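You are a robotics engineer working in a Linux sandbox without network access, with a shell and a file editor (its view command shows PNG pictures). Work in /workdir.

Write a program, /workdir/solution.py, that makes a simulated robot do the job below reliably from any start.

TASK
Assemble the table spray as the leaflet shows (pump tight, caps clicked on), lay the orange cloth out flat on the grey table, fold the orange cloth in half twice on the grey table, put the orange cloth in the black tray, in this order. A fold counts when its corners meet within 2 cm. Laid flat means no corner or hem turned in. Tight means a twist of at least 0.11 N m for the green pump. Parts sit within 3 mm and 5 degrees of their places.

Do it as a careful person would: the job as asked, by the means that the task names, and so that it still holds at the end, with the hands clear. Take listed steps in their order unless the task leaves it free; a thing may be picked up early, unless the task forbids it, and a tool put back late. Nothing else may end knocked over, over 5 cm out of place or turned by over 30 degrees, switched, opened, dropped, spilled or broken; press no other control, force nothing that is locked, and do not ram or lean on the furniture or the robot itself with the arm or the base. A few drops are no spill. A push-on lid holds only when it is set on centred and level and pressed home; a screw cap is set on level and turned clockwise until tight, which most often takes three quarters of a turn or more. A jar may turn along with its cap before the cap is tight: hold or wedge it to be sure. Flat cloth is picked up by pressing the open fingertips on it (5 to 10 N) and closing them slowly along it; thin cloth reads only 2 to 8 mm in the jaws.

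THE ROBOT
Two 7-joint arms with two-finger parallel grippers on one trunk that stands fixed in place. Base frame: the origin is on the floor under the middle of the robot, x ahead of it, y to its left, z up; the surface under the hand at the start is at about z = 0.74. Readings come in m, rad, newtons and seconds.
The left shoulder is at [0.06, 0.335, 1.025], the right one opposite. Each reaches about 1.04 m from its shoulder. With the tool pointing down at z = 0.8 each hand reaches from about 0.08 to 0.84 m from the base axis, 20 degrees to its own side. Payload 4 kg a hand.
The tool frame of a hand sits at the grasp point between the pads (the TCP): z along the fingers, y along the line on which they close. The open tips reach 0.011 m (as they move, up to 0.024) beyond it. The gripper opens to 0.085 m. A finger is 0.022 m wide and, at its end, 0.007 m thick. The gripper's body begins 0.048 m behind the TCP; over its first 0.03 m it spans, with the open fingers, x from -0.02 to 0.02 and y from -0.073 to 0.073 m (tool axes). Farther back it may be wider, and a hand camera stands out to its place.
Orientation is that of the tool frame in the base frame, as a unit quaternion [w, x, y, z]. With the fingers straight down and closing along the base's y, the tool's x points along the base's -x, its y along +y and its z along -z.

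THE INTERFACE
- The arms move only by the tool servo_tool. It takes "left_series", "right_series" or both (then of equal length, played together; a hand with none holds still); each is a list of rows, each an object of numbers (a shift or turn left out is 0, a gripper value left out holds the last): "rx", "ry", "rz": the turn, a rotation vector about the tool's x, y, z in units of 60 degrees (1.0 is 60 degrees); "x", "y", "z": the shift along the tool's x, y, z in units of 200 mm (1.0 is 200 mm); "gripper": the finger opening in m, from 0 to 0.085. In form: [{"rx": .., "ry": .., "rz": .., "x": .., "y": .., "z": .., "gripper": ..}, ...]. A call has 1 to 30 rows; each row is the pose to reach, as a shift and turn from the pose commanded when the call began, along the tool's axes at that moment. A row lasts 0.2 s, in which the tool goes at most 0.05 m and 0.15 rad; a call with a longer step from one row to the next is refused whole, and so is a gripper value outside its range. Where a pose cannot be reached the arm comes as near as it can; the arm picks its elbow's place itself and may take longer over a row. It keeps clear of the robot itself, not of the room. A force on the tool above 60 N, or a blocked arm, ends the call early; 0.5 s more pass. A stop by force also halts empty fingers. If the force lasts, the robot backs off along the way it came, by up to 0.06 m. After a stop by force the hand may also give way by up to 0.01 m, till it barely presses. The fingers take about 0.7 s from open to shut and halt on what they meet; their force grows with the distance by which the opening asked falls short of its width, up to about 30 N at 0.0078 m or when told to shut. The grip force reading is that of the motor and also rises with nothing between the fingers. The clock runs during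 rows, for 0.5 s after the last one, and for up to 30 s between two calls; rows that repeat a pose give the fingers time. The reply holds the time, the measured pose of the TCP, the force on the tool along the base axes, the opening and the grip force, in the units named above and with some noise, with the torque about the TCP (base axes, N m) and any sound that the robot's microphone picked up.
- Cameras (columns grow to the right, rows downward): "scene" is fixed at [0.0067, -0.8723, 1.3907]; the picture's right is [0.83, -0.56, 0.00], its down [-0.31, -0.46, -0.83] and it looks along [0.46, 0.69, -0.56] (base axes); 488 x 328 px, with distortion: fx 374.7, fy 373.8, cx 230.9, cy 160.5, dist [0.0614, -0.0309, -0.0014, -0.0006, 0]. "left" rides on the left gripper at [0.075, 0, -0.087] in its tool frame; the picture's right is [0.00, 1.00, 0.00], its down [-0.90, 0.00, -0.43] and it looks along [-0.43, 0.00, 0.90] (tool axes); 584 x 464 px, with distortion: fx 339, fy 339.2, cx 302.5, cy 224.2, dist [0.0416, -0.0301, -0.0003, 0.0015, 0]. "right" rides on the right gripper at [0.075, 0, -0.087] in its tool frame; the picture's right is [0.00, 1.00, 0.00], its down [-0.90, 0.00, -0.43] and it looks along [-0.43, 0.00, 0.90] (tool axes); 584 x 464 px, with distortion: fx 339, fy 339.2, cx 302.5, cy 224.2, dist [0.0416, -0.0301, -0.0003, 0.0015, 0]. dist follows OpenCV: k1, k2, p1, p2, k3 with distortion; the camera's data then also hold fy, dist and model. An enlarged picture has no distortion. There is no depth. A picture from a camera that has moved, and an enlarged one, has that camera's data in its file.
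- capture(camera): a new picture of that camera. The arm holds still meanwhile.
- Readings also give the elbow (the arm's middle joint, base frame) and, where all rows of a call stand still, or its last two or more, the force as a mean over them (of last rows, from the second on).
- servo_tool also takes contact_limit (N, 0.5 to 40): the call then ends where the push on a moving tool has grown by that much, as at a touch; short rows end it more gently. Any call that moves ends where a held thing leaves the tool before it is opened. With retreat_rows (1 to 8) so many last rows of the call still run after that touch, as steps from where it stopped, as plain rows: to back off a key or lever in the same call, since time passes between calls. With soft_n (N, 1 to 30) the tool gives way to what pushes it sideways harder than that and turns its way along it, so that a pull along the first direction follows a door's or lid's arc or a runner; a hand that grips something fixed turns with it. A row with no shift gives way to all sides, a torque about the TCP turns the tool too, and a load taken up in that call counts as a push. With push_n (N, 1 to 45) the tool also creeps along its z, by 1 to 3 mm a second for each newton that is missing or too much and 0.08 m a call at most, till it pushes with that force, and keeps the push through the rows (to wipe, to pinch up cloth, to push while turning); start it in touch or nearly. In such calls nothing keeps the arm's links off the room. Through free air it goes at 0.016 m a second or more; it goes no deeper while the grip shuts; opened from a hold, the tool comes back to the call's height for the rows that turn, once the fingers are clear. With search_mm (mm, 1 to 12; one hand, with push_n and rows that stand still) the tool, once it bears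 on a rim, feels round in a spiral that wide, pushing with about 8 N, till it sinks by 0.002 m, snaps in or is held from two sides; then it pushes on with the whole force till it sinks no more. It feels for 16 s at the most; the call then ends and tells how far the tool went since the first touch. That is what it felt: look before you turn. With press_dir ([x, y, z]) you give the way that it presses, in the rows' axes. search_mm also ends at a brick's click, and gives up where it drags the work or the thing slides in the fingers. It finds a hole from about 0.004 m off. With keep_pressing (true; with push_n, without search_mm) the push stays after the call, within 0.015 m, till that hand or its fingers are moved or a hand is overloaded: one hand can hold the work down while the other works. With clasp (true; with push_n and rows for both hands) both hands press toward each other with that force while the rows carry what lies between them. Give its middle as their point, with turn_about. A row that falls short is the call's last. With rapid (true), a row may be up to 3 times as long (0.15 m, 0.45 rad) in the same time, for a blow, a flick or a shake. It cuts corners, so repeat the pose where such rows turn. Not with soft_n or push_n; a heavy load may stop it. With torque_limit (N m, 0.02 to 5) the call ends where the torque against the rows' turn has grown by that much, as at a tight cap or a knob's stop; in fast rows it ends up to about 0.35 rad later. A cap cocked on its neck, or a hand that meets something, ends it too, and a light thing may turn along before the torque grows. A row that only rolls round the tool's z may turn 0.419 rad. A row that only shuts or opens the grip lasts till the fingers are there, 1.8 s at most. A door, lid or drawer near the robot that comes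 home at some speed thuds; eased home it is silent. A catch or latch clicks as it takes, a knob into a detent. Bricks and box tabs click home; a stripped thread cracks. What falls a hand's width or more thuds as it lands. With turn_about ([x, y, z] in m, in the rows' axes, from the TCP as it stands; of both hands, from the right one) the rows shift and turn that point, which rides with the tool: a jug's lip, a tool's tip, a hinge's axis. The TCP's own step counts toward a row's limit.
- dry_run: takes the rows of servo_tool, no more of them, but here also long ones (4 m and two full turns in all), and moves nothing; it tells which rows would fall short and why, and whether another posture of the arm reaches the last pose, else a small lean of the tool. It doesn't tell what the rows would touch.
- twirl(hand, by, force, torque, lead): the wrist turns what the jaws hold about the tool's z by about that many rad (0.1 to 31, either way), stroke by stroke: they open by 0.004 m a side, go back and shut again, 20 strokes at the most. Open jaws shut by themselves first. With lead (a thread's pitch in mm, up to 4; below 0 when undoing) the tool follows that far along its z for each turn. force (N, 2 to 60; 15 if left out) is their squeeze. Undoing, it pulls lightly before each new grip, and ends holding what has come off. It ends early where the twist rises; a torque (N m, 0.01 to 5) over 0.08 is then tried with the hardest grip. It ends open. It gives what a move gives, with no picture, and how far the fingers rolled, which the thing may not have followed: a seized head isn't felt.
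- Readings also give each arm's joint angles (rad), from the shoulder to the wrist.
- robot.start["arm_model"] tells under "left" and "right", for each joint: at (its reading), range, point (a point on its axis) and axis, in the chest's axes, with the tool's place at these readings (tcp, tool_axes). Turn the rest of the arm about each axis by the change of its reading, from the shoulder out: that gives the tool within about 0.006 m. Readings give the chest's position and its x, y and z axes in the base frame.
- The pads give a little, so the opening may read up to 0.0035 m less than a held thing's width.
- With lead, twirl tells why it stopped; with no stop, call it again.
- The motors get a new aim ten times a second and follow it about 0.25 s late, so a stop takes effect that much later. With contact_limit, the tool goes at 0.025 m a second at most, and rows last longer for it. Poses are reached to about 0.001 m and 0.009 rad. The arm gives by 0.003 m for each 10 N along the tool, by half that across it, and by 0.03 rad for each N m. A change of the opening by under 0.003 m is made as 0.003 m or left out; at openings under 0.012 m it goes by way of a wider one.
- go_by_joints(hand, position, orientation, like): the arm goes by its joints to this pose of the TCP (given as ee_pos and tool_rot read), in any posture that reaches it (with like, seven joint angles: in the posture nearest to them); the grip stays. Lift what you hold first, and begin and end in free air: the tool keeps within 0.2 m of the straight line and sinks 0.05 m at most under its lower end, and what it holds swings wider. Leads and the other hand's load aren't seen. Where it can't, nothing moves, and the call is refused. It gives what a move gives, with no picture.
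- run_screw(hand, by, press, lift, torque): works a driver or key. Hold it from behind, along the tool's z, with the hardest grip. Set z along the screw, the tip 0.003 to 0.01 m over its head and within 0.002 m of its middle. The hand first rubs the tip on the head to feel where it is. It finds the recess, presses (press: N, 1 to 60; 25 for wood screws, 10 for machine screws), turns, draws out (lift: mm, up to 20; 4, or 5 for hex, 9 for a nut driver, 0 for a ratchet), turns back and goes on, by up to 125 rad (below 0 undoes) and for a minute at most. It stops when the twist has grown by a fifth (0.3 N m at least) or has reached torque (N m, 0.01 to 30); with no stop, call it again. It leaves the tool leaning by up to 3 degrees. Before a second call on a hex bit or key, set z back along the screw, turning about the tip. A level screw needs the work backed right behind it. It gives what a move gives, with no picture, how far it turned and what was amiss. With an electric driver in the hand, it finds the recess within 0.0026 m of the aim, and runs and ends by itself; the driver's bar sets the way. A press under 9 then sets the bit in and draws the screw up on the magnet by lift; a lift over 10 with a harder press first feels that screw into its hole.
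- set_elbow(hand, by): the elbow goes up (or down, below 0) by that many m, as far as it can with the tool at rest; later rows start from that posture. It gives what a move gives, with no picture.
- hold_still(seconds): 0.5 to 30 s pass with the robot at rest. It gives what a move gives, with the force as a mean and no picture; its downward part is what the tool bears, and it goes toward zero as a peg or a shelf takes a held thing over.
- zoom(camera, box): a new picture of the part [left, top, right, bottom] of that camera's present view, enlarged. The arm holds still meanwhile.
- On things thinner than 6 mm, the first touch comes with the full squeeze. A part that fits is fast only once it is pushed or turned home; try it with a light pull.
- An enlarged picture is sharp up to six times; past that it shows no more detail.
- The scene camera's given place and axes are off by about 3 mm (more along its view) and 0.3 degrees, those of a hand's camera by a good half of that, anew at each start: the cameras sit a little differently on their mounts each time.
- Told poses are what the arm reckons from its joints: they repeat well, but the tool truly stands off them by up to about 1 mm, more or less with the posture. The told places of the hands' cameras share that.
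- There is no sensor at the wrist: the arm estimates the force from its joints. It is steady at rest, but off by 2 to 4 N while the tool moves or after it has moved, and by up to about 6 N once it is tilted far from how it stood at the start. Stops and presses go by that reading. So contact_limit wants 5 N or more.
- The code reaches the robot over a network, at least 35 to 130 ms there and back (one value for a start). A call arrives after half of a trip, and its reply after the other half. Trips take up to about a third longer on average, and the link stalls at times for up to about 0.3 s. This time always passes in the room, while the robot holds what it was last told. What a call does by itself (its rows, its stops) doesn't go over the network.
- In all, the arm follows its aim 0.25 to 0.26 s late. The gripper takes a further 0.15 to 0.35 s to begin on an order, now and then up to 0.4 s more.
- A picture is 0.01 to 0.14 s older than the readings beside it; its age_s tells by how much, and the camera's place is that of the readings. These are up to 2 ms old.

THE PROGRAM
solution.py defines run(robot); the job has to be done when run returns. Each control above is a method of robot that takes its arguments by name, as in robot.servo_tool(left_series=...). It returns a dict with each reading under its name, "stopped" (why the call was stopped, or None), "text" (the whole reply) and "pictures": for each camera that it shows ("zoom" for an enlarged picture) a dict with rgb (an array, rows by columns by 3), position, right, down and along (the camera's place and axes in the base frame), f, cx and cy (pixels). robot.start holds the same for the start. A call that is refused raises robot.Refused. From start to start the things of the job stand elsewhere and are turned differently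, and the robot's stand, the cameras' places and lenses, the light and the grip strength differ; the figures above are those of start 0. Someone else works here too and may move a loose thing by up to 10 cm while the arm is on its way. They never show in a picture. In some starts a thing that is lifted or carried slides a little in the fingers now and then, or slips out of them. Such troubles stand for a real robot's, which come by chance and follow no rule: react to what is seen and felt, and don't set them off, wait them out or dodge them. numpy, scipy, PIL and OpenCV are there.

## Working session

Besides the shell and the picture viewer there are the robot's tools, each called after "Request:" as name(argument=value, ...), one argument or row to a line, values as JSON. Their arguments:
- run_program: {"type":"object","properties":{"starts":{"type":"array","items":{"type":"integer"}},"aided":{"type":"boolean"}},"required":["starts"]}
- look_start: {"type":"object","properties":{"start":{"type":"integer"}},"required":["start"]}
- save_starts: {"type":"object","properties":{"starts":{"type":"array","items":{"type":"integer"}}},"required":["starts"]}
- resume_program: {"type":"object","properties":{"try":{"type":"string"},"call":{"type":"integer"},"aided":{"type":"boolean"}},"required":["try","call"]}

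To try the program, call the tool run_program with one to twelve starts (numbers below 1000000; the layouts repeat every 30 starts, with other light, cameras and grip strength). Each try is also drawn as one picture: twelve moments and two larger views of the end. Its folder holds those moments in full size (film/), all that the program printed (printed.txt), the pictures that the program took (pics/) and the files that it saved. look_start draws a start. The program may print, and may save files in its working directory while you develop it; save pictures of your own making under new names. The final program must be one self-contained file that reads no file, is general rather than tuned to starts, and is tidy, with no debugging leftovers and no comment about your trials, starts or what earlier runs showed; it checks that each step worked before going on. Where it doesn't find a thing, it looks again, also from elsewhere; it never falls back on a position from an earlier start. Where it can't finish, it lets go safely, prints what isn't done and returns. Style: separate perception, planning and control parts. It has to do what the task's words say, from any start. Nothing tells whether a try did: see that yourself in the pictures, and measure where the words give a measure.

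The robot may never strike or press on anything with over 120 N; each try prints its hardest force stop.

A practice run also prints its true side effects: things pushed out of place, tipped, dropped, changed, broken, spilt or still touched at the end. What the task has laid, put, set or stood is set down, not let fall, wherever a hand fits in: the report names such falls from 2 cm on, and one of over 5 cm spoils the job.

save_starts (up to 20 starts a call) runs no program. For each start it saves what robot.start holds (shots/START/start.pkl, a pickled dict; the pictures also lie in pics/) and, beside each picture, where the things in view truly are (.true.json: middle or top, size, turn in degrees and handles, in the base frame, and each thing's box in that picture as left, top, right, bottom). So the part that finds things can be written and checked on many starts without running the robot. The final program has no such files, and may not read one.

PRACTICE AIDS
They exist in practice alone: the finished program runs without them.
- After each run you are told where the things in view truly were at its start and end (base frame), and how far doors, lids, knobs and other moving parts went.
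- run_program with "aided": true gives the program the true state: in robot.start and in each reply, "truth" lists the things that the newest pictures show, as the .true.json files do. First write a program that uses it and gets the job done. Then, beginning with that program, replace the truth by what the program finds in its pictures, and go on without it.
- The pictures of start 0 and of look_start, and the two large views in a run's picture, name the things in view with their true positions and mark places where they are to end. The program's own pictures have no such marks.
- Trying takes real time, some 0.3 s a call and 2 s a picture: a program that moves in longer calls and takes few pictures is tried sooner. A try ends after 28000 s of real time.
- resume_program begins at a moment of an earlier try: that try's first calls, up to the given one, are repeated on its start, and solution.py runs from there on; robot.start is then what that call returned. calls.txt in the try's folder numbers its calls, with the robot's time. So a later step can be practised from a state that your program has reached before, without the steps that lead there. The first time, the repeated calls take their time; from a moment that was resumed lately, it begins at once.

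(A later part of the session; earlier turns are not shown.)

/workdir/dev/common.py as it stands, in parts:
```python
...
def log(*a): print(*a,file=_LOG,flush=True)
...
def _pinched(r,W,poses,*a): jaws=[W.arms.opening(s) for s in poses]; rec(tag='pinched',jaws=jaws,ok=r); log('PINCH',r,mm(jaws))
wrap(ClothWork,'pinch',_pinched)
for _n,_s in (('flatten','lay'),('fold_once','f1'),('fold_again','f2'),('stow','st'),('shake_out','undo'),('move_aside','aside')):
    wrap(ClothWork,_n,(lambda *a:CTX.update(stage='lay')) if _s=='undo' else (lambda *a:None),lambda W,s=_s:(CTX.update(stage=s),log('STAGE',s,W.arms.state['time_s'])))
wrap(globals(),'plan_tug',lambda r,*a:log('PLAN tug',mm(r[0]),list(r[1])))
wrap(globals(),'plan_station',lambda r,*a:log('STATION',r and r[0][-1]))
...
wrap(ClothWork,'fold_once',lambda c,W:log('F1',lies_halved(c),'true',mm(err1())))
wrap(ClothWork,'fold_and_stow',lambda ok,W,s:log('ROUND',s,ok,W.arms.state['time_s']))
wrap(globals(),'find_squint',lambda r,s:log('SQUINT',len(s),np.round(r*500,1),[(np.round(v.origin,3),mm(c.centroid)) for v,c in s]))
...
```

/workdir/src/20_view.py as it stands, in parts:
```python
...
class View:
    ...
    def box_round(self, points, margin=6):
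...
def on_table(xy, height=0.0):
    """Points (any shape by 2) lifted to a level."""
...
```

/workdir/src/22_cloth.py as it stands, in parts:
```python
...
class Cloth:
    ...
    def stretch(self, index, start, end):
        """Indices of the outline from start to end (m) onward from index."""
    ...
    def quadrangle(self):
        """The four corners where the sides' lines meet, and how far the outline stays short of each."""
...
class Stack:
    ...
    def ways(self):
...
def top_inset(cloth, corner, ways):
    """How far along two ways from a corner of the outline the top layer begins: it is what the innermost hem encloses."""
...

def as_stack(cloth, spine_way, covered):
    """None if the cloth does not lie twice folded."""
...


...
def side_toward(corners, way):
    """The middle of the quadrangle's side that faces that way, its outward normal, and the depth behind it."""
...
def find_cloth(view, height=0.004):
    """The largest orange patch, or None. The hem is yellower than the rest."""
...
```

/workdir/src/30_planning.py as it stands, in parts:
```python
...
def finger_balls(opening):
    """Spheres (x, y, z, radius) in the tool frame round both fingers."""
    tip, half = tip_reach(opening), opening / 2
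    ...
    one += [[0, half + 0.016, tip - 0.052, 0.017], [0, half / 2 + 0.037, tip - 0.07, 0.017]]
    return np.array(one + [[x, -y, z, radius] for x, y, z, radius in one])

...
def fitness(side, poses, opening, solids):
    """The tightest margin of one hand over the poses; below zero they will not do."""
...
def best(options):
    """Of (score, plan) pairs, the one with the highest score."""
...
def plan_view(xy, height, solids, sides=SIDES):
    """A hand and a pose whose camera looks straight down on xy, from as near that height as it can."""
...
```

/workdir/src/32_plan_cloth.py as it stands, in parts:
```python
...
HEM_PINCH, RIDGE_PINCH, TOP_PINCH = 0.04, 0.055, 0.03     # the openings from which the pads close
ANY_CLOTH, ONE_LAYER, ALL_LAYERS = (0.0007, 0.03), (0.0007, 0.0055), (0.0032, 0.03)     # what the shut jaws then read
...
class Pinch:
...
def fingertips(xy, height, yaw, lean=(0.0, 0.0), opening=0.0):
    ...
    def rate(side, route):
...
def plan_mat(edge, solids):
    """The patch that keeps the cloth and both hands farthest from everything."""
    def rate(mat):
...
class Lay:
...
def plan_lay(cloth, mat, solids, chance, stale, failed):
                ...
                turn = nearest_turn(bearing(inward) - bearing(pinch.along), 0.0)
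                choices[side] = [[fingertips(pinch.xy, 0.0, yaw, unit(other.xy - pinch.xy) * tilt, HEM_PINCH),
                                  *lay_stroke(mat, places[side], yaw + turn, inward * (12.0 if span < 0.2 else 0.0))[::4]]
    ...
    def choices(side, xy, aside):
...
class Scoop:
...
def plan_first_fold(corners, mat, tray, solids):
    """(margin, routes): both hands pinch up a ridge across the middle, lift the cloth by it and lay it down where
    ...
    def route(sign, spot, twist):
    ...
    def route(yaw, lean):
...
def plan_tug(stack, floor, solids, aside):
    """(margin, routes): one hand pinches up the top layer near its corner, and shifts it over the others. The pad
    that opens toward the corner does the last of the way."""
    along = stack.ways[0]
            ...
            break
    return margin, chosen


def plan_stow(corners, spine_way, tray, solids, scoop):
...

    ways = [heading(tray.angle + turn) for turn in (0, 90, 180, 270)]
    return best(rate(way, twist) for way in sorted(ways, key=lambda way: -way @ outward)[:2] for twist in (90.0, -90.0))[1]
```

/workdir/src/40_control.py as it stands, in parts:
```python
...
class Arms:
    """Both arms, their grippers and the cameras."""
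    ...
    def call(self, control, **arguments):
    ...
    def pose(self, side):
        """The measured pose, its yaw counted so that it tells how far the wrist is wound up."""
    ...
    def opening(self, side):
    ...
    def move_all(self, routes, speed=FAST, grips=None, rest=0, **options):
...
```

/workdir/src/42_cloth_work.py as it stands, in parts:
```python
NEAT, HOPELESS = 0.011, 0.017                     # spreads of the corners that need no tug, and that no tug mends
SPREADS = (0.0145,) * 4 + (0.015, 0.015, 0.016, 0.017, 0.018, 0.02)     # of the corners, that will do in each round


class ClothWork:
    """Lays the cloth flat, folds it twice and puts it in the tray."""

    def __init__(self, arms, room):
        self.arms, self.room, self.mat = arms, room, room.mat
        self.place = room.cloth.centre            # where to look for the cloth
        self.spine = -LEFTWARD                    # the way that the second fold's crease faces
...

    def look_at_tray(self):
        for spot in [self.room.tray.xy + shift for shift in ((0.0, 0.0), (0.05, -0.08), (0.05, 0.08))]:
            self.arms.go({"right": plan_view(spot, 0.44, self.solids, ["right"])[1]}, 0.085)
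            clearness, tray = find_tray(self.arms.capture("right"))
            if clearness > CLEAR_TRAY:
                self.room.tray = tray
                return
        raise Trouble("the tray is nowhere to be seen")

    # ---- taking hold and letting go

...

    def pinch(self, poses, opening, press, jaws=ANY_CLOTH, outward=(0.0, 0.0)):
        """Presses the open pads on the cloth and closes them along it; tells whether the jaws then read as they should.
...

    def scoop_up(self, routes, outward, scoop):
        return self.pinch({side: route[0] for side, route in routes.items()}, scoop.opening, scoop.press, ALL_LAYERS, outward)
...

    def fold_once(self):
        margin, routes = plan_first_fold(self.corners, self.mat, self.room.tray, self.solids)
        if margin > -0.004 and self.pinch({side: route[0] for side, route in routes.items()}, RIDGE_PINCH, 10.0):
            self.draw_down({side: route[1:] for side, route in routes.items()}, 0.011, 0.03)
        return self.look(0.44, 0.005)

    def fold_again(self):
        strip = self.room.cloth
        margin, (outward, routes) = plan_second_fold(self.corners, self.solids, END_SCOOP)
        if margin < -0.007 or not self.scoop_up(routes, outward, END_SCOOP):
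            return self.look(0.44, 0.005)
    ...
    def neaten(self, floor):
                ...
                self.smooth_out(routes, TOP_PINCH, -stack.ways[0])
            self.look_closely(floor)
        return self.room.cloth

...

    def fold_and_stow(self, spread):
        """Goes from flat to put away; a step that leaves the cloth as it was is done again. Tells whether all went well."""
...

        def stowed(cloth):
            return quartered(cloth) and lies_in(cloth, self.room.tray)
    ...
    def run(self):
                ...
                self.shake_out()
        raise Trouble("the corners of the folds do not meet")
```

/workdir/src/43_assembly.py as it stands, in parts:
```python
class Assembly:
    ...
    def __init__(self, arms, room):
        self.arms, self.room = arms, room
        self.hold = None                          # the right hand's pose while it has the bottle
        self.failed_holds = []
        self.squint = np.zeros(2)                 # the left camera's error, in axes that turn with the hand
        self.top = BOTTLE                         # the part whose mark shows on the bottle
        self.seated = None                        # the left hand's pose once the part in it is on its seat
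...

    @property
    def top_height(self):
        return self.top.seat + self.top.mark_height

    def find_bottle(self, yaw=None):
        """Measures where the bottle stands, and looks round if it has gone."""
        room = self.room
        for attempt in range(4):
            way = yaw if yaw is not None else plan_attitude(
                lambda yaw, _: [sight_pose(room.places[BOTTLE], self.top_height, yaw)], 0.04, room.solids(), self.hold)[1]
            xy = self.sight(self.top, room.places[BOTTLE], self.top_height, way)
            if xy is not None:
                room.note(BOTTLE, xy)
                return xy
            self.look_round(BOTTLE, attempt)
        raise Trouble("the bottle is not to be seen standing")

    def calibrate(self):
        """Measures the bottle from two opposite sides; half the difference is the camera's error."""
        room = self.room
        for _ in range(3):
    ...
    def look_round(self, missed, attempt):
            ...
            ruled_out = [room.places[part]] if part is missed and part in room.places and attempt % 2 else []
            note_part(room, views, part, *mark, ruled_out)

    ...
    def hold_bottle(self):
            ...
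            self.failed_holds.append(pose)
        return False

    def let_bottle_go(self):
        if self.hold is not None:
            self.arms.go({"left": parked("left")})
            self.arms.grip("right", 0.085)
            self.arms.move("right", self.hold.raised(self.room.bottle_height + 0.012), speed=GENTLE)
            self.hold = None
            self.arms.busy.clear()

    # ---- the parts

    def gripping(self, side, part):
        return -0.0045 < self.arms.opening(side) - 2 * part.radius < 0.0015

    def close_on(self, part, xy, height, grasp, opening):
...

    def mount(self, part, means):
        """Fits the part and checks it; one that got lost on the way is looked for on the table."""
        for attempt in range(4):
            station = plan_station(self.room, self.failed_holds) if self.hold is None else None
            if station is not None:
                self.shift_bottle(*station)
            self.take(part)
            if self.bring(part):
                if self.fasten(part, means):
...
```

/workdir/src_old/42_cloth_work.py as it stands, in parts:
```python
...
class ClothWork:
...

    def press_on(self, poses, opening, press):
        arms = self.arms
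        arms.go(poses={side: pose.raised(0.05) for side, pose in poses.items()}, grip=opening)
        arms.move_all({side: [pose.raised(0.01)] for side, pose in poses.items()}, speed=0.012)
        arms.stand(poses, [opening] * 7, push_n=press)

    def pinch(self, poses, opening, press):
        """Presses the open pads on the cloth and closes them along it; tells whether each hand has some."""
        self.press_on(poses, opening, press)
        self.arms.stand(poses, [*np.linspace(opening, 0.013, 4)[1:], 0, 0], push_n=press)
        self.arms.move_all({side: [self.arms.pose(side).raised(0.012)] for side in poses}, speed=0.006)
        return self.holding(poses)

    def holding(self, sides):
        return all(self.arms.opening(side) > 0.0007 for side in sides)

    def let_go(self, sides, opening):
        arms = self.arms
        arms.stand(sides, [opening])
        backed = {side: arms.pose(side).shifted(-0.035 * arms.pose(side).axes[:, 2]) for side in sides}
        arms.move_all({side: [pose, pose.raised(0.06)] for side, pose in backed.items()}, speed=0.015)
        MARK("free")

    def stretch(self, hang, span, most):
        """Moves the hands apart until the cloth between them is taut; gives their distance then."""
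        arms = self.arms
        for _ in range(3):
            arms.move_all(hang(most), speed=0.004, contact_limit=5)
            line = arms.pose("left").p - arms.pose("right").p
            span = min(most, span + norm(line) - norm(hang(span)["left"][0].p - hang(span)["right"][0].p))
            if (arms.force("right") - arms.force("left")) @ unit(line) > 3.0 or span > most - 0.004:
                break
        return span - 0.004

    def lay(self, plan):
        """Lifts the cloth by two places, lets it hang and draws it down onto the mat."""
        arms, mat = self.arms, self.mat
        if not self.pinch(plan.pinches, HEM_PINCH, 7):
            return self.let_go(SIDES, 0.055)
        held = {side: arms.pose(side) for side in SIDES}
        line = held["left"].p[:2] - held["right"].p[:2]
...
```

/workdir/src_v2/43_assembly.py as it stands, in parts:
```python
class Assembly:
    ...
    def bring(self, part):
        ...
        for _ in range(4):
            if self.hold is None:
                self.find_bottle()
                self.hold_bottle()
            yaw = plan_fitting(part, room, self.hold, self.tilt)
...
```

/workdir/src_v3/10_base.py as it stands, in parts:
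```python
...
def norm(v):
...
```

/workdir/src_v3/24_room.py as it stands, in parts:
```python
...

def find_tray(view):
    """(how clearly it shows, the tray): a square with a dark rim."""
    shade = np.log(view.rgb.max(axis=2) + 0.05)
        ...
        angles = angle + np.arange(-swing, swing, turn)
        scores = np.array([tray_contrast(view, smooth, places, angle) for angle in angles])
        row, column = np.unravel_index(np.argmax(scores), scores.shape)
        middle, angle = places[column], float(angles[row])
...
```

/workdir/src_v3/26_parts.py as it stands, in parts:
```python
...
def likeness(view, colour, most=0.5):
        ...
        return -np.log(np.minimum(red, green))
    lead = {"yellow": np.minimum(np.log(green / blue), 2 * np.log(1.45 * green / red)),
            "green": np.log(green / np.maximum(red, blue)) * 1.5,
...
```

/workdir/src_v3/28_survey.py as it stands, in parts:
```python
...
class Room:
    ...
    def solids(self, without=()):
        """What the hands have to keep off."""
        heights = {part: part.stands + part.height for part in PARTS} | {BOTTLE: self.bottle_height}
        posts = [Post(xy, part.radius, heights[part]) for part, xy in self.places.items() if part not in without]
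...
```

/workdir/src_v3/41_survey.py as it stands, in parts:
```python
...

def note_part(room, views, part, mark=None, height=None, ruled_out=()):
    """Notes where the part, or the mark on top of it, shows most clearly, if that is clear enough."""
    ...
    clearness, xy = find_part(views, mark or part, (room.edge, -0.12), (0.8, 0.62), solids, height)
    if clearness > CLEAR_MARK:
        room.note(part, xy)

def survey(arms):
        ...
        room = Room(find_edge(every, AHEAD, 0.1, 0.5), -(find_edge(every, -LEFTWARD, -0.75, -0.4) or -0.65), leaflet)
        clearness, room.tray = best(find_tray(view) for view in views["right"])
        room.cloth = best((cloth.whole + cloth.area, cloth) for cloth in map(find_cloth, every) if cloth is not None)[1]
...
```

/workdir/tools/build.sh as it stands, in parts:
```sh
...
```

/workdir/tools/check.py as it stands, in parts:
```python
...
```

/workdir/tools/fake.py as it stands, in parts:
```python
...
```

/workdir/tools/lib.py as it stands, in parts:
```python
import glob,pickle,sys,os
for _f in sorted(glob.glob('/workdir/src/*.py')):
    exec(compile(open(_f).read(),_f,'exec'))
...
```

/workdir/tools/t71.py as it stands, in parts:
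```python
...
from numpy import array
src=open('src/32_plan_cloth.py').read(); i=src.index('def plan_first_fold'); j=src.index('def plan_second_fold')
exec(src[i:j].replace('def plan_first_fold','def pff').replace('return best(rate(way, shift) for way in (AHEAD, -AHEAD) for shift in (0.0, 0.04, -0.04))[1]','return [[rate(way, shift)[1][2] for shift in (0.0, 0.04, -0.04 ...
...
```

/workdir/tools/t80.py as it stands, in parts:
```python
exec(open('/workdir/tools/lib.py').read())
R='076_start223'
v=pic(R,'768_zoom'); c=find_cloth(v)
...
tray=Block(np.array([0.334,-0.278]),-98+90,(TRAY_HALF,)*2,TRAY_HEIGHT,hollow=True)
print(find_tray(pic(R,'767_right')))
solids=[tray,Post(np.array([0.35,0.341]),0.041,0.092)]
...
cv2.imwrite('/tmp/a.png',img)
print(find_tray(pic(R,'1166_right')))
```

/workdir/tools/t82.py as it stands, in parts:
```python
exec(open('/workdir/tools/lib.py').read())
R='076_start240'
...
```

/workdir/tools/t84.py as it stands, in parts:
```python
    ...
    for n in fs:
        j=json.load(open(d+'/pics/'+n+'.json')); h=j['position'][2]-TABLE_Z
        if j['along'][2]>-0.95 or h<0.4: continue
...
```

```bash
cd /workdir && cp -r src src_076 && cat tools/ed.py && cat > /tmp/e1.py <<'E'
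def sub(f,a,b):
    p='/workdir/src/'+f+'.py'; s=open(p).read(); assert s.count(a)==1,(f,a,s.count(a)); open(p,'w').write(s.replace(a,b))
def cut(f,a,z,b):
    p='/workdir/src/'+f+'.py'; s=open(p).read(); i=s.index(a); j=s.index(z,i); open(p,'w').write(s[:i]+b+s[j:])

# clearance: what lies between the fingers
sub('30_planning','''in the tool frame round both fingers."""''','''in the tool frame round both fingers, and along the way that their tips close."""''')
sub('30_planning','''    return np.array(one + [[x, -y, z, radius] for x, y, z, radius in one])''',
'''    between = [[0, y, tip - 0.006, 0.0065] for y in np.linspace(-half, half, 7)[1:-1]]
    return np.array(one + [[x, -y, z, radius] for x, y, z, radius in one] + between)''')

# the tray stands on the table
sub('24_room','''def find_tray(view):
    """(how clearly it shows, the tray): a square with a dark rim."""''','''def find_tray(view, edge):
    """(how clearly it shows, the tray): a square with a dark rim, beyond the table's edge."""''')
sub('24_room','''for angle in angles])
''','''for angle in angles]) * (places[:, 0] > edge + 0.06)
''')
cut('41_survey','        clearness, room.tray = best(find_tray','            for part in PARTS','''        if room.edge is None:
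            continue
        clearness, room.tray = best(find_tray(view, room.edge) for view in views["right"])
        room.cloth = best((cloth.whole + cloth.area, cloth) for cloth in map(find_cloth, every) if cloth is not None)[1]
        if room.cloth and clearness > CLEAR_TRAY:
''')

# yellow against wood; a missed part may show faintly
sub('26_parts','2 * np.log(1.45 * green / red)','4 * np.log(1.4 * green / red)')
sub('41_survey','height=None, ruled_out=()):','height=None, ruled_out=(), enough=CLEAR_MARK):')
sub('41_survey','    if clearness > CLEAR_MARK:\n        room.note','    if clearness > enough:\n        room.note')
sub('43_assembly','''            note_part(room, views, part, *mark, ruled_out)''','''            enough = FAINT_MARK if part is missed and part is not BOTTLE else CLEAR_MARK
            note_part(room, views, part, *mark, ruled_out, enough)''')

# hold the bottle first
cut('43_assembly','''            station = plan_station(self.room, self.failed_holds) if''','''            self.take(part)
            if self.bring''','''            if self.hold is None:
                self.make_ready(part)
''')
sub('43_assembly','''    def mount(self, part, means):''','''    def make_ready(self, part):
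        """Gives the bottle room, and takes hold of it unless that hand would be in the way of taking the part."""
        room = self.room
        station = plan_station(room, self.failed_holds)
        if station is not None:
            self.shift_bottle(*station)
        hold = plan_hold(room.places[BOTTLE], room, self.failed_holds)[1]
        if part in room.places and plan_pick(part, room, hold)[0] > 0.006:
            self.hold_bottle()

    def mount(self, part, means):''')

# cloth
F='42_cloth_work'
cut(F,'NEAT, HOPELESS','\n\nclass ClothWork','''NEAT, HOPELESS = 0.011, 0.017                     # spreads of the corners that need no tug, and that no tug mends
SPREADS = (0.0145,) * 3 + (0.015,) * 4 + (0.016,) * 3 + (0.017, 0.017, 0.018, 0.02)     # that will do in each round


def closing(opening):
    """The openings, one a row, that shut the jaws slowly."""
    return [*np.arange(opening, 0.012, -0.004)[1:], 0.0, 0.0, 0.0, 0.0]
''')
sub(F,'''        self.arms, self.room, self.mat = arms, room, room.mat
''','''        self.arms, self.room = arms, room
        self.steps_done = 0                       # of: laying flat, first fold, second fold, putting away
        self.allowed = SPREADS[0]                 # the spread of the corners that will do
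        self.aim = 0.0                            # how much farther off than planned the ridge is pinched up
''')
sub(F,'''    @property
    def solids(self):''','''    @property
    def mat(self):
        return self.room.mat

    @property
    def solids(self):''')
cut(F,'    def look_at_tray','    # ---- taking hold','''    def look_at_tray(self):
        for shift in ((0.0, 0.0), (0.05, -0.08), (0.05, 0.08), (0.2, -0.1), (0.2, 0.15)):
            self.arms.go({"right": plan_view(self.room.tray.xy + shift, 0.44, self.solids, ["right"])[1]}, 0.085)
            clearness, tray = find_tray(self.arms.capture("right"), self.room.edge)
            if clearness > CLEAR_TRAY:
                self.room.tray = tray
                return
        raise Trouble("the tray is nowhere to be seen")

''')
cut(F,'    def pinch(self','    def scoop_up','''    def press_on(self, poses, opening, press):
        """Sets the open pads down on the cloth; tells whether they got there."""
        arms = self.arms
        if not arms.go({side: pose.raised(0.05) for side, pose in poses.items()}, opening):
            return False
        arms.move_all({side: [pose.raised(0.01)] for side, pose in poses.items()}, speed=0.012, contact_limit=15)
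        if not all(arms.reached(side, pose.raised(0.01)) for side, pose in poses.items()):
            self.let_go(poses, opening)
            return False
        arms.stand(poses, [opening] * 7, push_n=max(press, 6.0))
        return True

    def keep_hold(self, sides, jaws, opening, outward=(0.0, 0.0)):
        """Tells whether the shut jaws read as they should. If not, the hands are emptied again."""
        if all(jaws[0] < self.arms.opening(side) < jaws[1] for side in sides):
            return True
        self.slide_jaws(sides, np.linspace(0.013, opening, 8), outward, 4.0)
        self.let_go(sides, opening)
        return False

    def pinch(self, poses, opening, press, jaws=ANY_CLOTH, outward=(0.0, 0.0)):
        """Presses the open pads on the cloth and closes them along it; tells whether they hold it."""
        if not self.press_on(poses, opening, press):
            return False
        if not self.slide_jaws(poses, closing(opening), outward, press):
            self.arms.stand(poses, [0.0] * 4, push_n=press)
        return self.keep_hold(poses, jaws, opening, outward)

    def nip(self, side, pose):
        """Takes the top layer alone: closes the pads where they barely touch it, and lower if they stay empty."""
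        arms = self.arms
        if not self.press_on({side: pose}, TOP_PINCH, 6.0):
            return False
        pressed = pose.at_z(arms.pose(side).p[2])
        for rise in (0.0055, 0.0035, 0.0015):
            arms.move(side, pressed.raised(0.012), speed=0.006)
            arms.grip(side, TOP_PINCH)
            arms.move(side, pressed.raised(rise), speed=0.003, rest=2)
            arms.stand([side], closing(TOP_PINCH))
            if arms.opening(side) > ONE_LAYER[0]:
                break
        return self.keep_hold([side], ONE_LAYER, TOP_PINCH)

''')
cut(F,'    def fold_once','    def fold_again','''    def fold_once(self):
        """A top layer that falls short corrects the aim for the next time."""
        margin, routes = plan_first_fold(self.corners + AHEAD * self.aim, self.mat, self.room.tray, self.solids)
        if margin > -0.004 and self.pinch({side: route[0] for side, route in routes.items()}, RIDGE_PINCH, 10.0):
            self.draw_down({side: route[1:] for side, route in routes.items()}, 0.011, 0.03)
        strip = self.look(0.44, 0.005)
        self.aim = 0.75 * self.aim + 0.5 * top_shortfall(strip)
        return strip

''')
cut(F,'        for attempt in range(4):\n            stack = self.stack','            self.look_closely(floor)\n        return self.room.cloth','''        for attempt in range(4):
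            stack = self.stack
            if (stack is None or stack.spread < (self.allowed if attempt else NEAT) or norm(stack.covered) > HOPELESS
                    or not 0.006 < norm(stack.slip) < 0.04):
                break
            aside = self.chance.uniform(-0.002, 0.003, 2) * attempt
            margin, (side, route) = plan_tug(stack, floor, self.solids, aside)
            if margin < -0.004:
                break
            if self.nip(side, route[0]):
                self.arms.move(side, *route[1:], speed=0.005)
                self.smooth_out([side], TOP_PINCH, -stack.ways[0])
''')
cut(F,'    def fold_and_stow','        def stowed','''    def fold_and_stow(self):
        """Goes from flat to put away; a step that leaves the cloth as it was is done again. Tells whether all
        went well."""
        def quartered(cloth):
            stack = as_stack(cloth, self.spine, self.covered)
            return stack is not None and stack.smooth and stack.spread < self.allowed

''')
cut(F,'''                return False
        return True

    def run''','''        raise Trouble("the corners''','''                return False
            self.steps_done += 1
        return True

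    def run(self):
        self.true_up_cameras()
        for again, allowed in enumerate(SPREADS):
            self.steps_done, self.allowed = 0, allowed
            if again:
                self.shake_out()
            self.flatten()
            self.steps_done += 1
            if self.fold_and_stow():
                return
''')
sub('32_plan_cloth','''    """(margin, routes): one hand pinches up the top layer near its corner, and shifts it over the others. The pad
    that opens toward the corner does the last of the way."""''','''    """(margin, (side, route)): one hand pinches up the top layer near its corner, and shifts it over the others.
    The pad that opens toward the corner does the last of the way."""''')
sub('32_plan_cloth','''            break
    return margin, chosen
''','''            break
    return margin, chosen.popitem()
''')
sub('22_cloth','''def as_stack(''','''def top_shortfall(strip):
    """How far the top layer of a once folded cloth ends short all along the near side; zero if it is no such strip."""
    corners = strip.quadrangle()[0]
    edge, outward, depth = side_toward(corners, -AHEAD)
    near = sorted(corners, key=lambda corner: (edge - corner) @ outward)[:2]
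    if not (0.135 < depth < 0.16 and norm(near[0] - near[1]) > 0.28):
        return 0.0
    short = min(top_inset(strip, corner, np.array([-outward, unit(edge - corner)]))[0] for corner in near)
    return float(short) if 0.0 < short < 0.02 else 0.0


def as_stack(''')
open('/workdir/src/50_job.py','w').write('''STEPS = ("assembling the spray", "laying the cloth flat", "the first fold", "the second fold",
         "putting the cloth in the tray")


def run(robot):
    arms, cloth_work = Arms(robot), None
    try:
        room = survey(arms)
        room.mat = plan_mat(room.edge, room.fixtures())
        assembly = Assembly(arms, room)
        assembly.run()
        cloth_work = ClothWork(arms, room)
        assembly.set_aside(room.mat)
        room.mat = plan_mat(room.edge, room.solids())
        cloth_work.run()
        print("The spray is assembled, and the cloth lies in the tray, folded twice.")
    except (Trouble, robot.Refused) as trouble:
        undone = STEPS[0 if cloth_work is None else 1 + cloth_work.steps_done:]
        print(f"Stopped: {trouble}. Not done: {'; '.join(undone)}.")
    arms.withdraw()
''')
E
python /tmp/e1.py && sed -i "s/lambda ok,W,s:log('ROUND',s,/lambda ok,W:log('ROUND',W.allowed,/; s/mm(r\[0\]),list(r\[1\])))/mm(r[0]),r[1][0]))/; s/^wrap(ClothWork,'pinch',_pinched)/wrap(ClothWork,'keep_hold',lambda r,W,s,*a:log('PINCH',r)); wrap(ClothWork,'keep_hold',lambda *a:None,lambda W,s,*a:log('JAWS',[W.arms.opening(x) for x in s]))/" dev/common.py && tools/build.sh && awk 'length > 120 {print FILENAME":"FNR": "$0}' src/*.py; sed -n 1,60p dev/fake.py | cut -c1-200
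```

```text
def sub(f,a,b,n=1):
    f='/workdir/'+f; s=open(f).read(); assert a in s,(f,a); open(f,'w').write(s.replace(a,b,n))
def cut(f,a,b,new):
    f='/workdir/'+f; s=open(f).read(); i=s.index(a); j=s.index(b,i+1) if b else len(s); open(f,'w').write(s[:i]+new+s[j:])
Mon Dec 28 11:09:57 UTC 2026
src/22_cloth.py:58:         tips = np.flatnonzero((bends == ndimage.maximum_filter1d(bends, 21, mode="wrap")) & (bends > 50) & (bends < 128))
src/22_cloth.py:126:     """How far along two ways from a corner of the outline the top layer begins: it is what the innermost hem encloses."""
src/24_room.py:49:         scores = np.array([tray_contrast(view, smooth, places, angle) for angle in angles]) * (places[:, 0] > edge + 0.06)
src/26_parts.py:27: CLEAR_MARK, FAINT_MARK = 0.13, 0.08               # the least scores that show a part: anywhere, and where it is expected
src/30_planning.py:46:     columns = min(float((Post(shoulder[:2], 0.07, 0.36).distance(centres) - radii).min()) for shoulder in SHOULDER.values())
src/30_planning.py:122:     for back, height, yaw in itertools.product((0.0, 0.05, 0.1, 0.15), (0.46, 0.43, 0.4), (90.0, 70.0, 110.0, 50.0, 130.0)):
src/32_plan_cloth.py:126:                 hems = cloth.hem[cloth.stretch(first, 0, 0.03)].mean() + cloth.hem[cloth.stretch(second, -0.03, 0)].mean()
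src/32_plan_cloth.py:165:                                   *lay_stroke(mat, places[side], yaw + turn, inward * (12.0 if span < 0.2 else 0.0))[::4]]
src/32_plan_cloth.py:230:         return fingertips(edge - outward * (self.opening / 2 - self.outside), 0.0, yaw, -outward * self.lean, self.opening)
src/32_plan_cloth.py:314:         route = [scoop.start(spine, outward, yaw), fingertips(held, 0.03, yaw), fingertips(held + outward * 0.01, 0.07, yaw)]
src/32_plan_cloth.py:318:         margin = min(route_fitness("right", route, 0.0, solids), fitness("right", [route[0], opened], scoop.opening, solids))
src/32_plan_cloth.py:323:     return best(rate(way, twist) for way in sorted(ways, key=lambda way: -way @ outward)[:2] for twist in (90.0, -90.0))[1]
src/34_plan_spray.py:47:         lambda yaw, tilt: [grip_pose(part, xy, part.stands, yaw, tilt), sight_pose(xy, part.stands + part.mark_height, yaw)],
src/34_plan_spray.py:90:     gaps = np.min([solid.distance(on_table(spots.reshape(-1, 2), 0.005)) for solid in solids], axis=0).reshape(spots.shape[:2])
src/34_plan_spray.py:100:     return [np.array([spots[cell] for cell in way]) for (x, y), way in ways.items() if gaps[x, y] > 0.055 and x % 2 == y % 2 == 0]
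src/40_control.py:192:         return self._view(side, self.call("zoom", camera=side, box=view.box_round(points, margin))["pictures"]["zoom"], view.grey)
src/42_cloth_work.py:93:             tracks[side] = [pose.shifted(np.r_[outward, 0.0] * (max(opening, 0.008) - first) / 2) for opening in openings]
src/42_cloth_work.py:140:         return self.pinch({side: route[0] for side, route in routes.items()}, scoop.opening, scoop.press, ALL_LAYERS, outward)
src/42_cloth_work.py:213:             spots = self.look().outline.mean(axis=0) + self.chance.uniform(-0.002, 0.002, (20, 2)) * np.arange(20)[:, None]
src/43_assembly.py:33:         (here, _), (around, seen) = (find_part([view], part, xy - span, xy + span, height=height) for span in (0.005, 0.04))
src/43_assembly.py:45:                 lambda yaw, _: [sight_pose(room.places[BOTTLE], self.top_height, yaw)], 0.04, room.solids(), self.hold)[1]
src/43_assembly.py:165:             if self.close_on(part, xy, part.stands + part.mark_height, grasp, open_for(part)) and self.gripping("left", part):
src/43_assembly.py:315:             for part, means in ((RING, self.slip_on), (PUMP, self.screw_on), (BUTTON, self.click_on), (COVER, self.click_on)):
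def true_room(arms):
    arms.call('capture',camera='scene'); T=TRUTH
    import glob
    for f in sorted(glob.glob('/workdir/runs/0[1236]*_start%s/*.pkl'%os.getcwd().split('start')[-1]))[:12]:
        for k,x in pickle.load(open(f,'rb'))[1].items(): T.setdefault(k,x)
    t=T['cloth tray']; e=T['grey table']['top'][0]-0.34
    l=T.get('leaflet',dict(centre=[e+0.5,T['grey table']['top'][1]+0.05],yaw=-90)); r=Room(e,T["grey table"]["top"][1]+0.6,Block(np.array(l['centre'][:2]),l['yaw']+90,LEAFLET_HALF,0.265,0.57),Block(np
    c=np.array(T['orange cloth']['corners'])[:,:2]
    r.cloth=Cloth(resampled(np.vstack([np.linspace(a,b,30) for a,b in zip(c,np.roll(c,-1,0))])),None,None,None,None,True)
    for p,n in NM.items():
        if n in T: r.note(p,np.array(T[n]['centre'][:2]))
    r.stand=np.array(T.get('pump stand',T['green pump'])['centre'][:2])
    r.mat=plan_mat(r.edge,r.fixtures())
    return r
```

```bash
cd /workdir && cat > /tmp/e2.py <<'E'
exec(open('/tmp/e1.py').read().split('# clearance')[0])
sub('22_cloth','''        tips = np.flatnonzero((bends == ndimage.maximum_filter1d(bends, 21, mode="wrap")) & (bends > 50) & (bends < 128))''',
'''        peaks = bends == ndimage.maximum_filter1d(bends, 21, mode="wrap")
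        tips = np.flatnonzero(peaks & (bends > 50) & (bends < 128))''')
sub('22_cloth','the top layer begins: it is what the innermost hem encloses.','the top layer begins: the innermost hem encloses it.')
sub('24_room','''for angle in angles]) * (places[:, 0] > edge + 0.06)
''','''for angle in angles])
        scores *= places[:, 0] > edge + 0.06
''')
sub('26_parts','anywhere, and where it is expected','anywhere, and where it is sought')
sub('30_planning','''    columns = min(float((Post(shoulder[:2], 0.07, 0.36).distance(centres) - radii).min()) for shoulder in SHOULDER.values())''',
'''    columns = min(float((Post(SHOULDER[each][:2], 0.07, 0.36).distance(centres) - radii).min()) for each in SIDES)''')
sub('30_planning','''    for back, height, yaw in itertools.product((0.0, 0.05, 0.1, 0.15), (0.46, 0.43, 0.4), (90.0, 70.0, 110.0, 50.0, 130.0)):''',
'''    yaws = (90.0, 70.0, 110.0, 50.0, 130.0)
    for back, height, yaw in itertools.product((0.0, 0.05, 0.1, 0.15), (0.46, 0.43, 0.4), yaws):''')
sub('32_plan_cloth','''                hems = cloth.hem[cloth.stretch(first, 0, 0.03)].mean() + cloth.hem[cloth.stretch(second, -0.03, 0)].mean()''',
'''                hems = sum(cloth.hem[cloth.stretch(*part)].mean() for part in ((first, 0, 0.03), (second, -0.03, 0)))''')
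sub('32_plan_cloth','''                choices[side] = [[fingertips(pinch.xy''','''                lean = inward * (12.0 if span < 0.2 else 0.0)
                choices[side] = [[fingertips(pinch.xy''')
sub('32_plan_cloth','yaw + turn, inward * (12.0 if span < 0.2 else 0.0))[::4]]','yaw + turn, lean)[::4]]')
sub('32_plan_cloth','''        return fingertips(edge - outward * (self.opening / 2 - self.outside), 0.0, yaw, -outward * self.lean, self.opening)''',
'''        middle = edge - outward * (self.opening / 2 - self.outside)
        return fingertips(middle, 0.0, yaw, -outward * self.lean, self.opening)''')
sub('32_plan_cloth','''fingertips(held, 0.03, yaw), fingertips(held + outward''','''fingertips(held, 0.03, yaw),
                 fingertips(held + outward''')
sub('32_plan_cloth','''route, 0.0, solids), fitness("right", [route[0], opened]''','''route, 0.0, solids),
                     fitness("right", [route[0], opened]''')
sub('32_plan_cloth','''    ways = [heading(tray.angle + turn) for turn in (0, 90, 180, 270)]
    return best(rate(way, twist) for way in sorted(ways, key=lambda way: -way @ outward)[:2] for twist in (90.0, -90.0))[1]''',
'''    ways = sorted((heading(tray.angle + turn) for turn in (0, 90, 180, 270)), key=lambda way: -way @ outward)
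    return best(rate(way, twist) for way in ways[:2] for twist in (90.0, -90.0))[1]''')
sub('34_plan_spray','''part.stands, yaw, tilt), sight_pose(xy, part.stands''','''part.stands, yaw, tilt),
                           sight_pose(xy, part.stands''')
sub('34_plan_spray','''    gaps = np.min([solid.distance(on_table(spots.reshape(-1, 2), 0.005)) for solid in solids], axis=0).reshape(spots.shape[:2])''',
'''    points = on_table(spots.reshape(-1, 2), 0.005)
    gaps = np.min([solid.distance(points) for solid in solids], axis=0).reshape(spots.shape[:2])''')
sub('34_plan_spray','''in ways.items() if gaps[x, y] > 0.055''','''in ways.items()
            if gaps[x, y] > 0.055''')
sub('40_control','''        return self._view(side, self.call("zoom", camera=side, box=view.box_round(points, margin))["pictures"]["zoom"], view.grey)''',
'''        reply = self.call("zoom", camera=side, box=view.box_round(points, margin))
        return self._view(side, reply["pictures"]["zoom"], view.grey)''')
F='42_cloth_work'
sub(F,'''(max(opening, 0.008) - first) / 2) for opening in openings]''','''(max(opening, 0.008) - first) / 2)
                            for opening in openings]''')
sub(F,'''        return self.pinch({side: route[0] for side, route in routes.items()}, scoop.opening, scoop.press, ALL_LAYERS, outward)''',
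'''        return self.pinch(beginnings(routes), scoop.opening, scoop.press, ALL_LAYERS, outward)''')
p='/workdir/src/'+F+'.py'; s=open(p).read(); s=s.replace('{side: route[0] for side, route in routes.items()}','beginnings(routes)'); open(p,'w').write(s)
sub(F,'''def closing(opening):''','''def beginnings(routes):
    return {side: route[0] for side, route in routes.items()}


def closing(opening):''')
sub(F,'''            spots = self.look().outline.mean(axis=0) + self.chance.uniform(-0.002, 0.002, (20, 2)) * np.arange(20)[:, None]''',
'''            middle = self.look().outline.mean(axis=0)
            spots = middle + self.chance.uniform(-0.002, 0.002, (20, 2)) * np.arange(20)[:, None]''')
F='43_assembly'
sub(F,'''height=height) for span in (0.005, 0.04))''','''height=height)
                                     for span in (0.005, 0.04))''')
sub(F,'''self.top_height, yaw)], 0.04, room.solids(), self.hold)[1]''','''self.top_height, yaw)],
                0.04, room.solids(), self.hold)[1]''')
sub(F,'''            if self.close_on(part, xy, part.stands + part.mark_height, grasp, open_for(part)) and self.gripping("left", part):''',
'''            if (self.close_on(part, xy, part.stands + part.mark_height, grasp, open_for(part))
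                    and self.gripping("left", part)):''')
sub(F,'''(PUMP, self.screw_on), (BUTTON''','''(PUMP, self.screw_on),
                                (BUTTON''')
E
python /tmp/e2.py && tools/build.sh && awk 'length > 120 {print FILENAME":"FNR": "$0}' src/*.py
sed -i "s/find_tray(pic(R,'767_right'))/find_tray(pic(R,'767_right'),0.19)/; s/find_tray(pic(R,'1166_right'))/find_tray(pic(R,'1166_right'),0.19)/; /^print(sorted/d" tools/t80.py; python tools/t80.py; python tools/t82.py
cat > tools/t85.py <<'E'
exec(open('/workdir/tools/lib.py').read())
import json
for d in sorted(glob.glob('/workdir/runs/076_*')):
    r=os.path.basename(d); fs=sorted((os.path.basename(f)[:-4] for f in glob.glob(d+'/pics/*_left.png')),key=lambda n:int(n.split('_')[0]))
    fs=[n for n in fs if abs(json.load(open(d+'/pics/'+n+'.json'))['position'][2]-1.18)<0.004 and json.load(open(d+'/pics/'+n+'.json'))['along'][2]<-0.99][:4]
    vs=[pic(r,n) for n in fs]; s,xy=find_part(vs,RING,(0.19,-0.12),(0.8,0.62)); s2,xy2=find_part(vs,RING,(0.19,-0.12),(0.8,0.62),[Post(xy,0.03,0.0)])
    print(r,round(s,2),xy,'next',round(s2,3),xy2)
for n in ('389','599','719','852','1133'): print(round(top_shortfall(find_cloth(pic('076_start223',n+'_zoom'),0.005))*1000),end=' ')
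c=find_cloth(pic('076_start223','389_zoom'),0.005); print(top_shortfall(replace(c,bands=np.zeros((0,2)))))
E
python tools/t85.py
```

```text
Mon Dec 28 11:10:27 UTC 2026
(0.7173202037811279, Block(xy=array([ 0.3305, -0.273 ]), angle=80.0, half=(0.11, 0.11), height=0.03, slope=0.0, hollow=False))
None
(0.12553741826730616, array([0.375, 0.54 ])) [0.0005144735127139618, 0.12553741826730616, 0.02217506880269331, 0.0]
(0.1431454331786544, array([0.375 , 0.5415])) [0.03346443395404255, 0.12004265890401952, 0.10730596149668974, 0.014564985518946368]
(0.14846486073953133, array([0.3735, 0.543 ])) [0.11407066794002757, 0.12481027666260215, 0.07050211377003614, 0.0]
[0.23 0.23 0.22 0.24 0.33 0.53 0.65 0.58 0.49 0.27 0.23 0.23 0.23 0.23 0.29 0.49 0.62 0.71 0.65 0.36 0.24 0.22]
[1.1015 0.9581 0.7456] [1.3273 1.1199 0.5854]
076_start202 0.37 [0.607 0.234] next 0.059 [ 0.793 -0.111]
076_start204 0.37 [0.571 0.192] next 0.063 [0.7525 0.0705]
076_start205 0.32 [0.691 0.33 ] next 0.061 [0.487 0.369]
076_start206 0.37 [0.586 0.309] next 0.063 [0.628  0.1935]
076_start207 0.32 [0.316 0.261] next 0.074 [ 0.6595 -0.084 ]
076_start208 0.36 [0.601  0.0975] next 0.051 [0.5665 0.1905]
076_start223 0.35 [0.4735 0.3345] next 0.109 [0.7795 0.1965]
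076_start237 0.31 [0.3145 0.255 ] next 0.067 [ 0.6595 -0.093 ]
076_start240 0.33 [0.313 0.252] next 0.08 [ 0.7405 -0.0225]
076_start241 0.35 [0.4945 0.219 ] next 0.057 [0.481  0.2475]
076_start242 0.37 [0.538 0.333] next 0.063 [0.562  0.1155]
076_start243 0.29 [0.313 0.147] next 0.077 [ 0.715  -0.0285]
7 8 1 10 3 0.0Traceback (most recent call last):
  File "/workdir/tools/t80.py", line 10, in <module>
    for s,q in p.pinches.items(): print(s,clearance(q,HEM_PINCH,solids), tray.distance(on_table(q.p[None,:2],0.0)))
               ^^^^^^^^^
AttributeError: 'NoneType' object has no attribute 'pinches'
```

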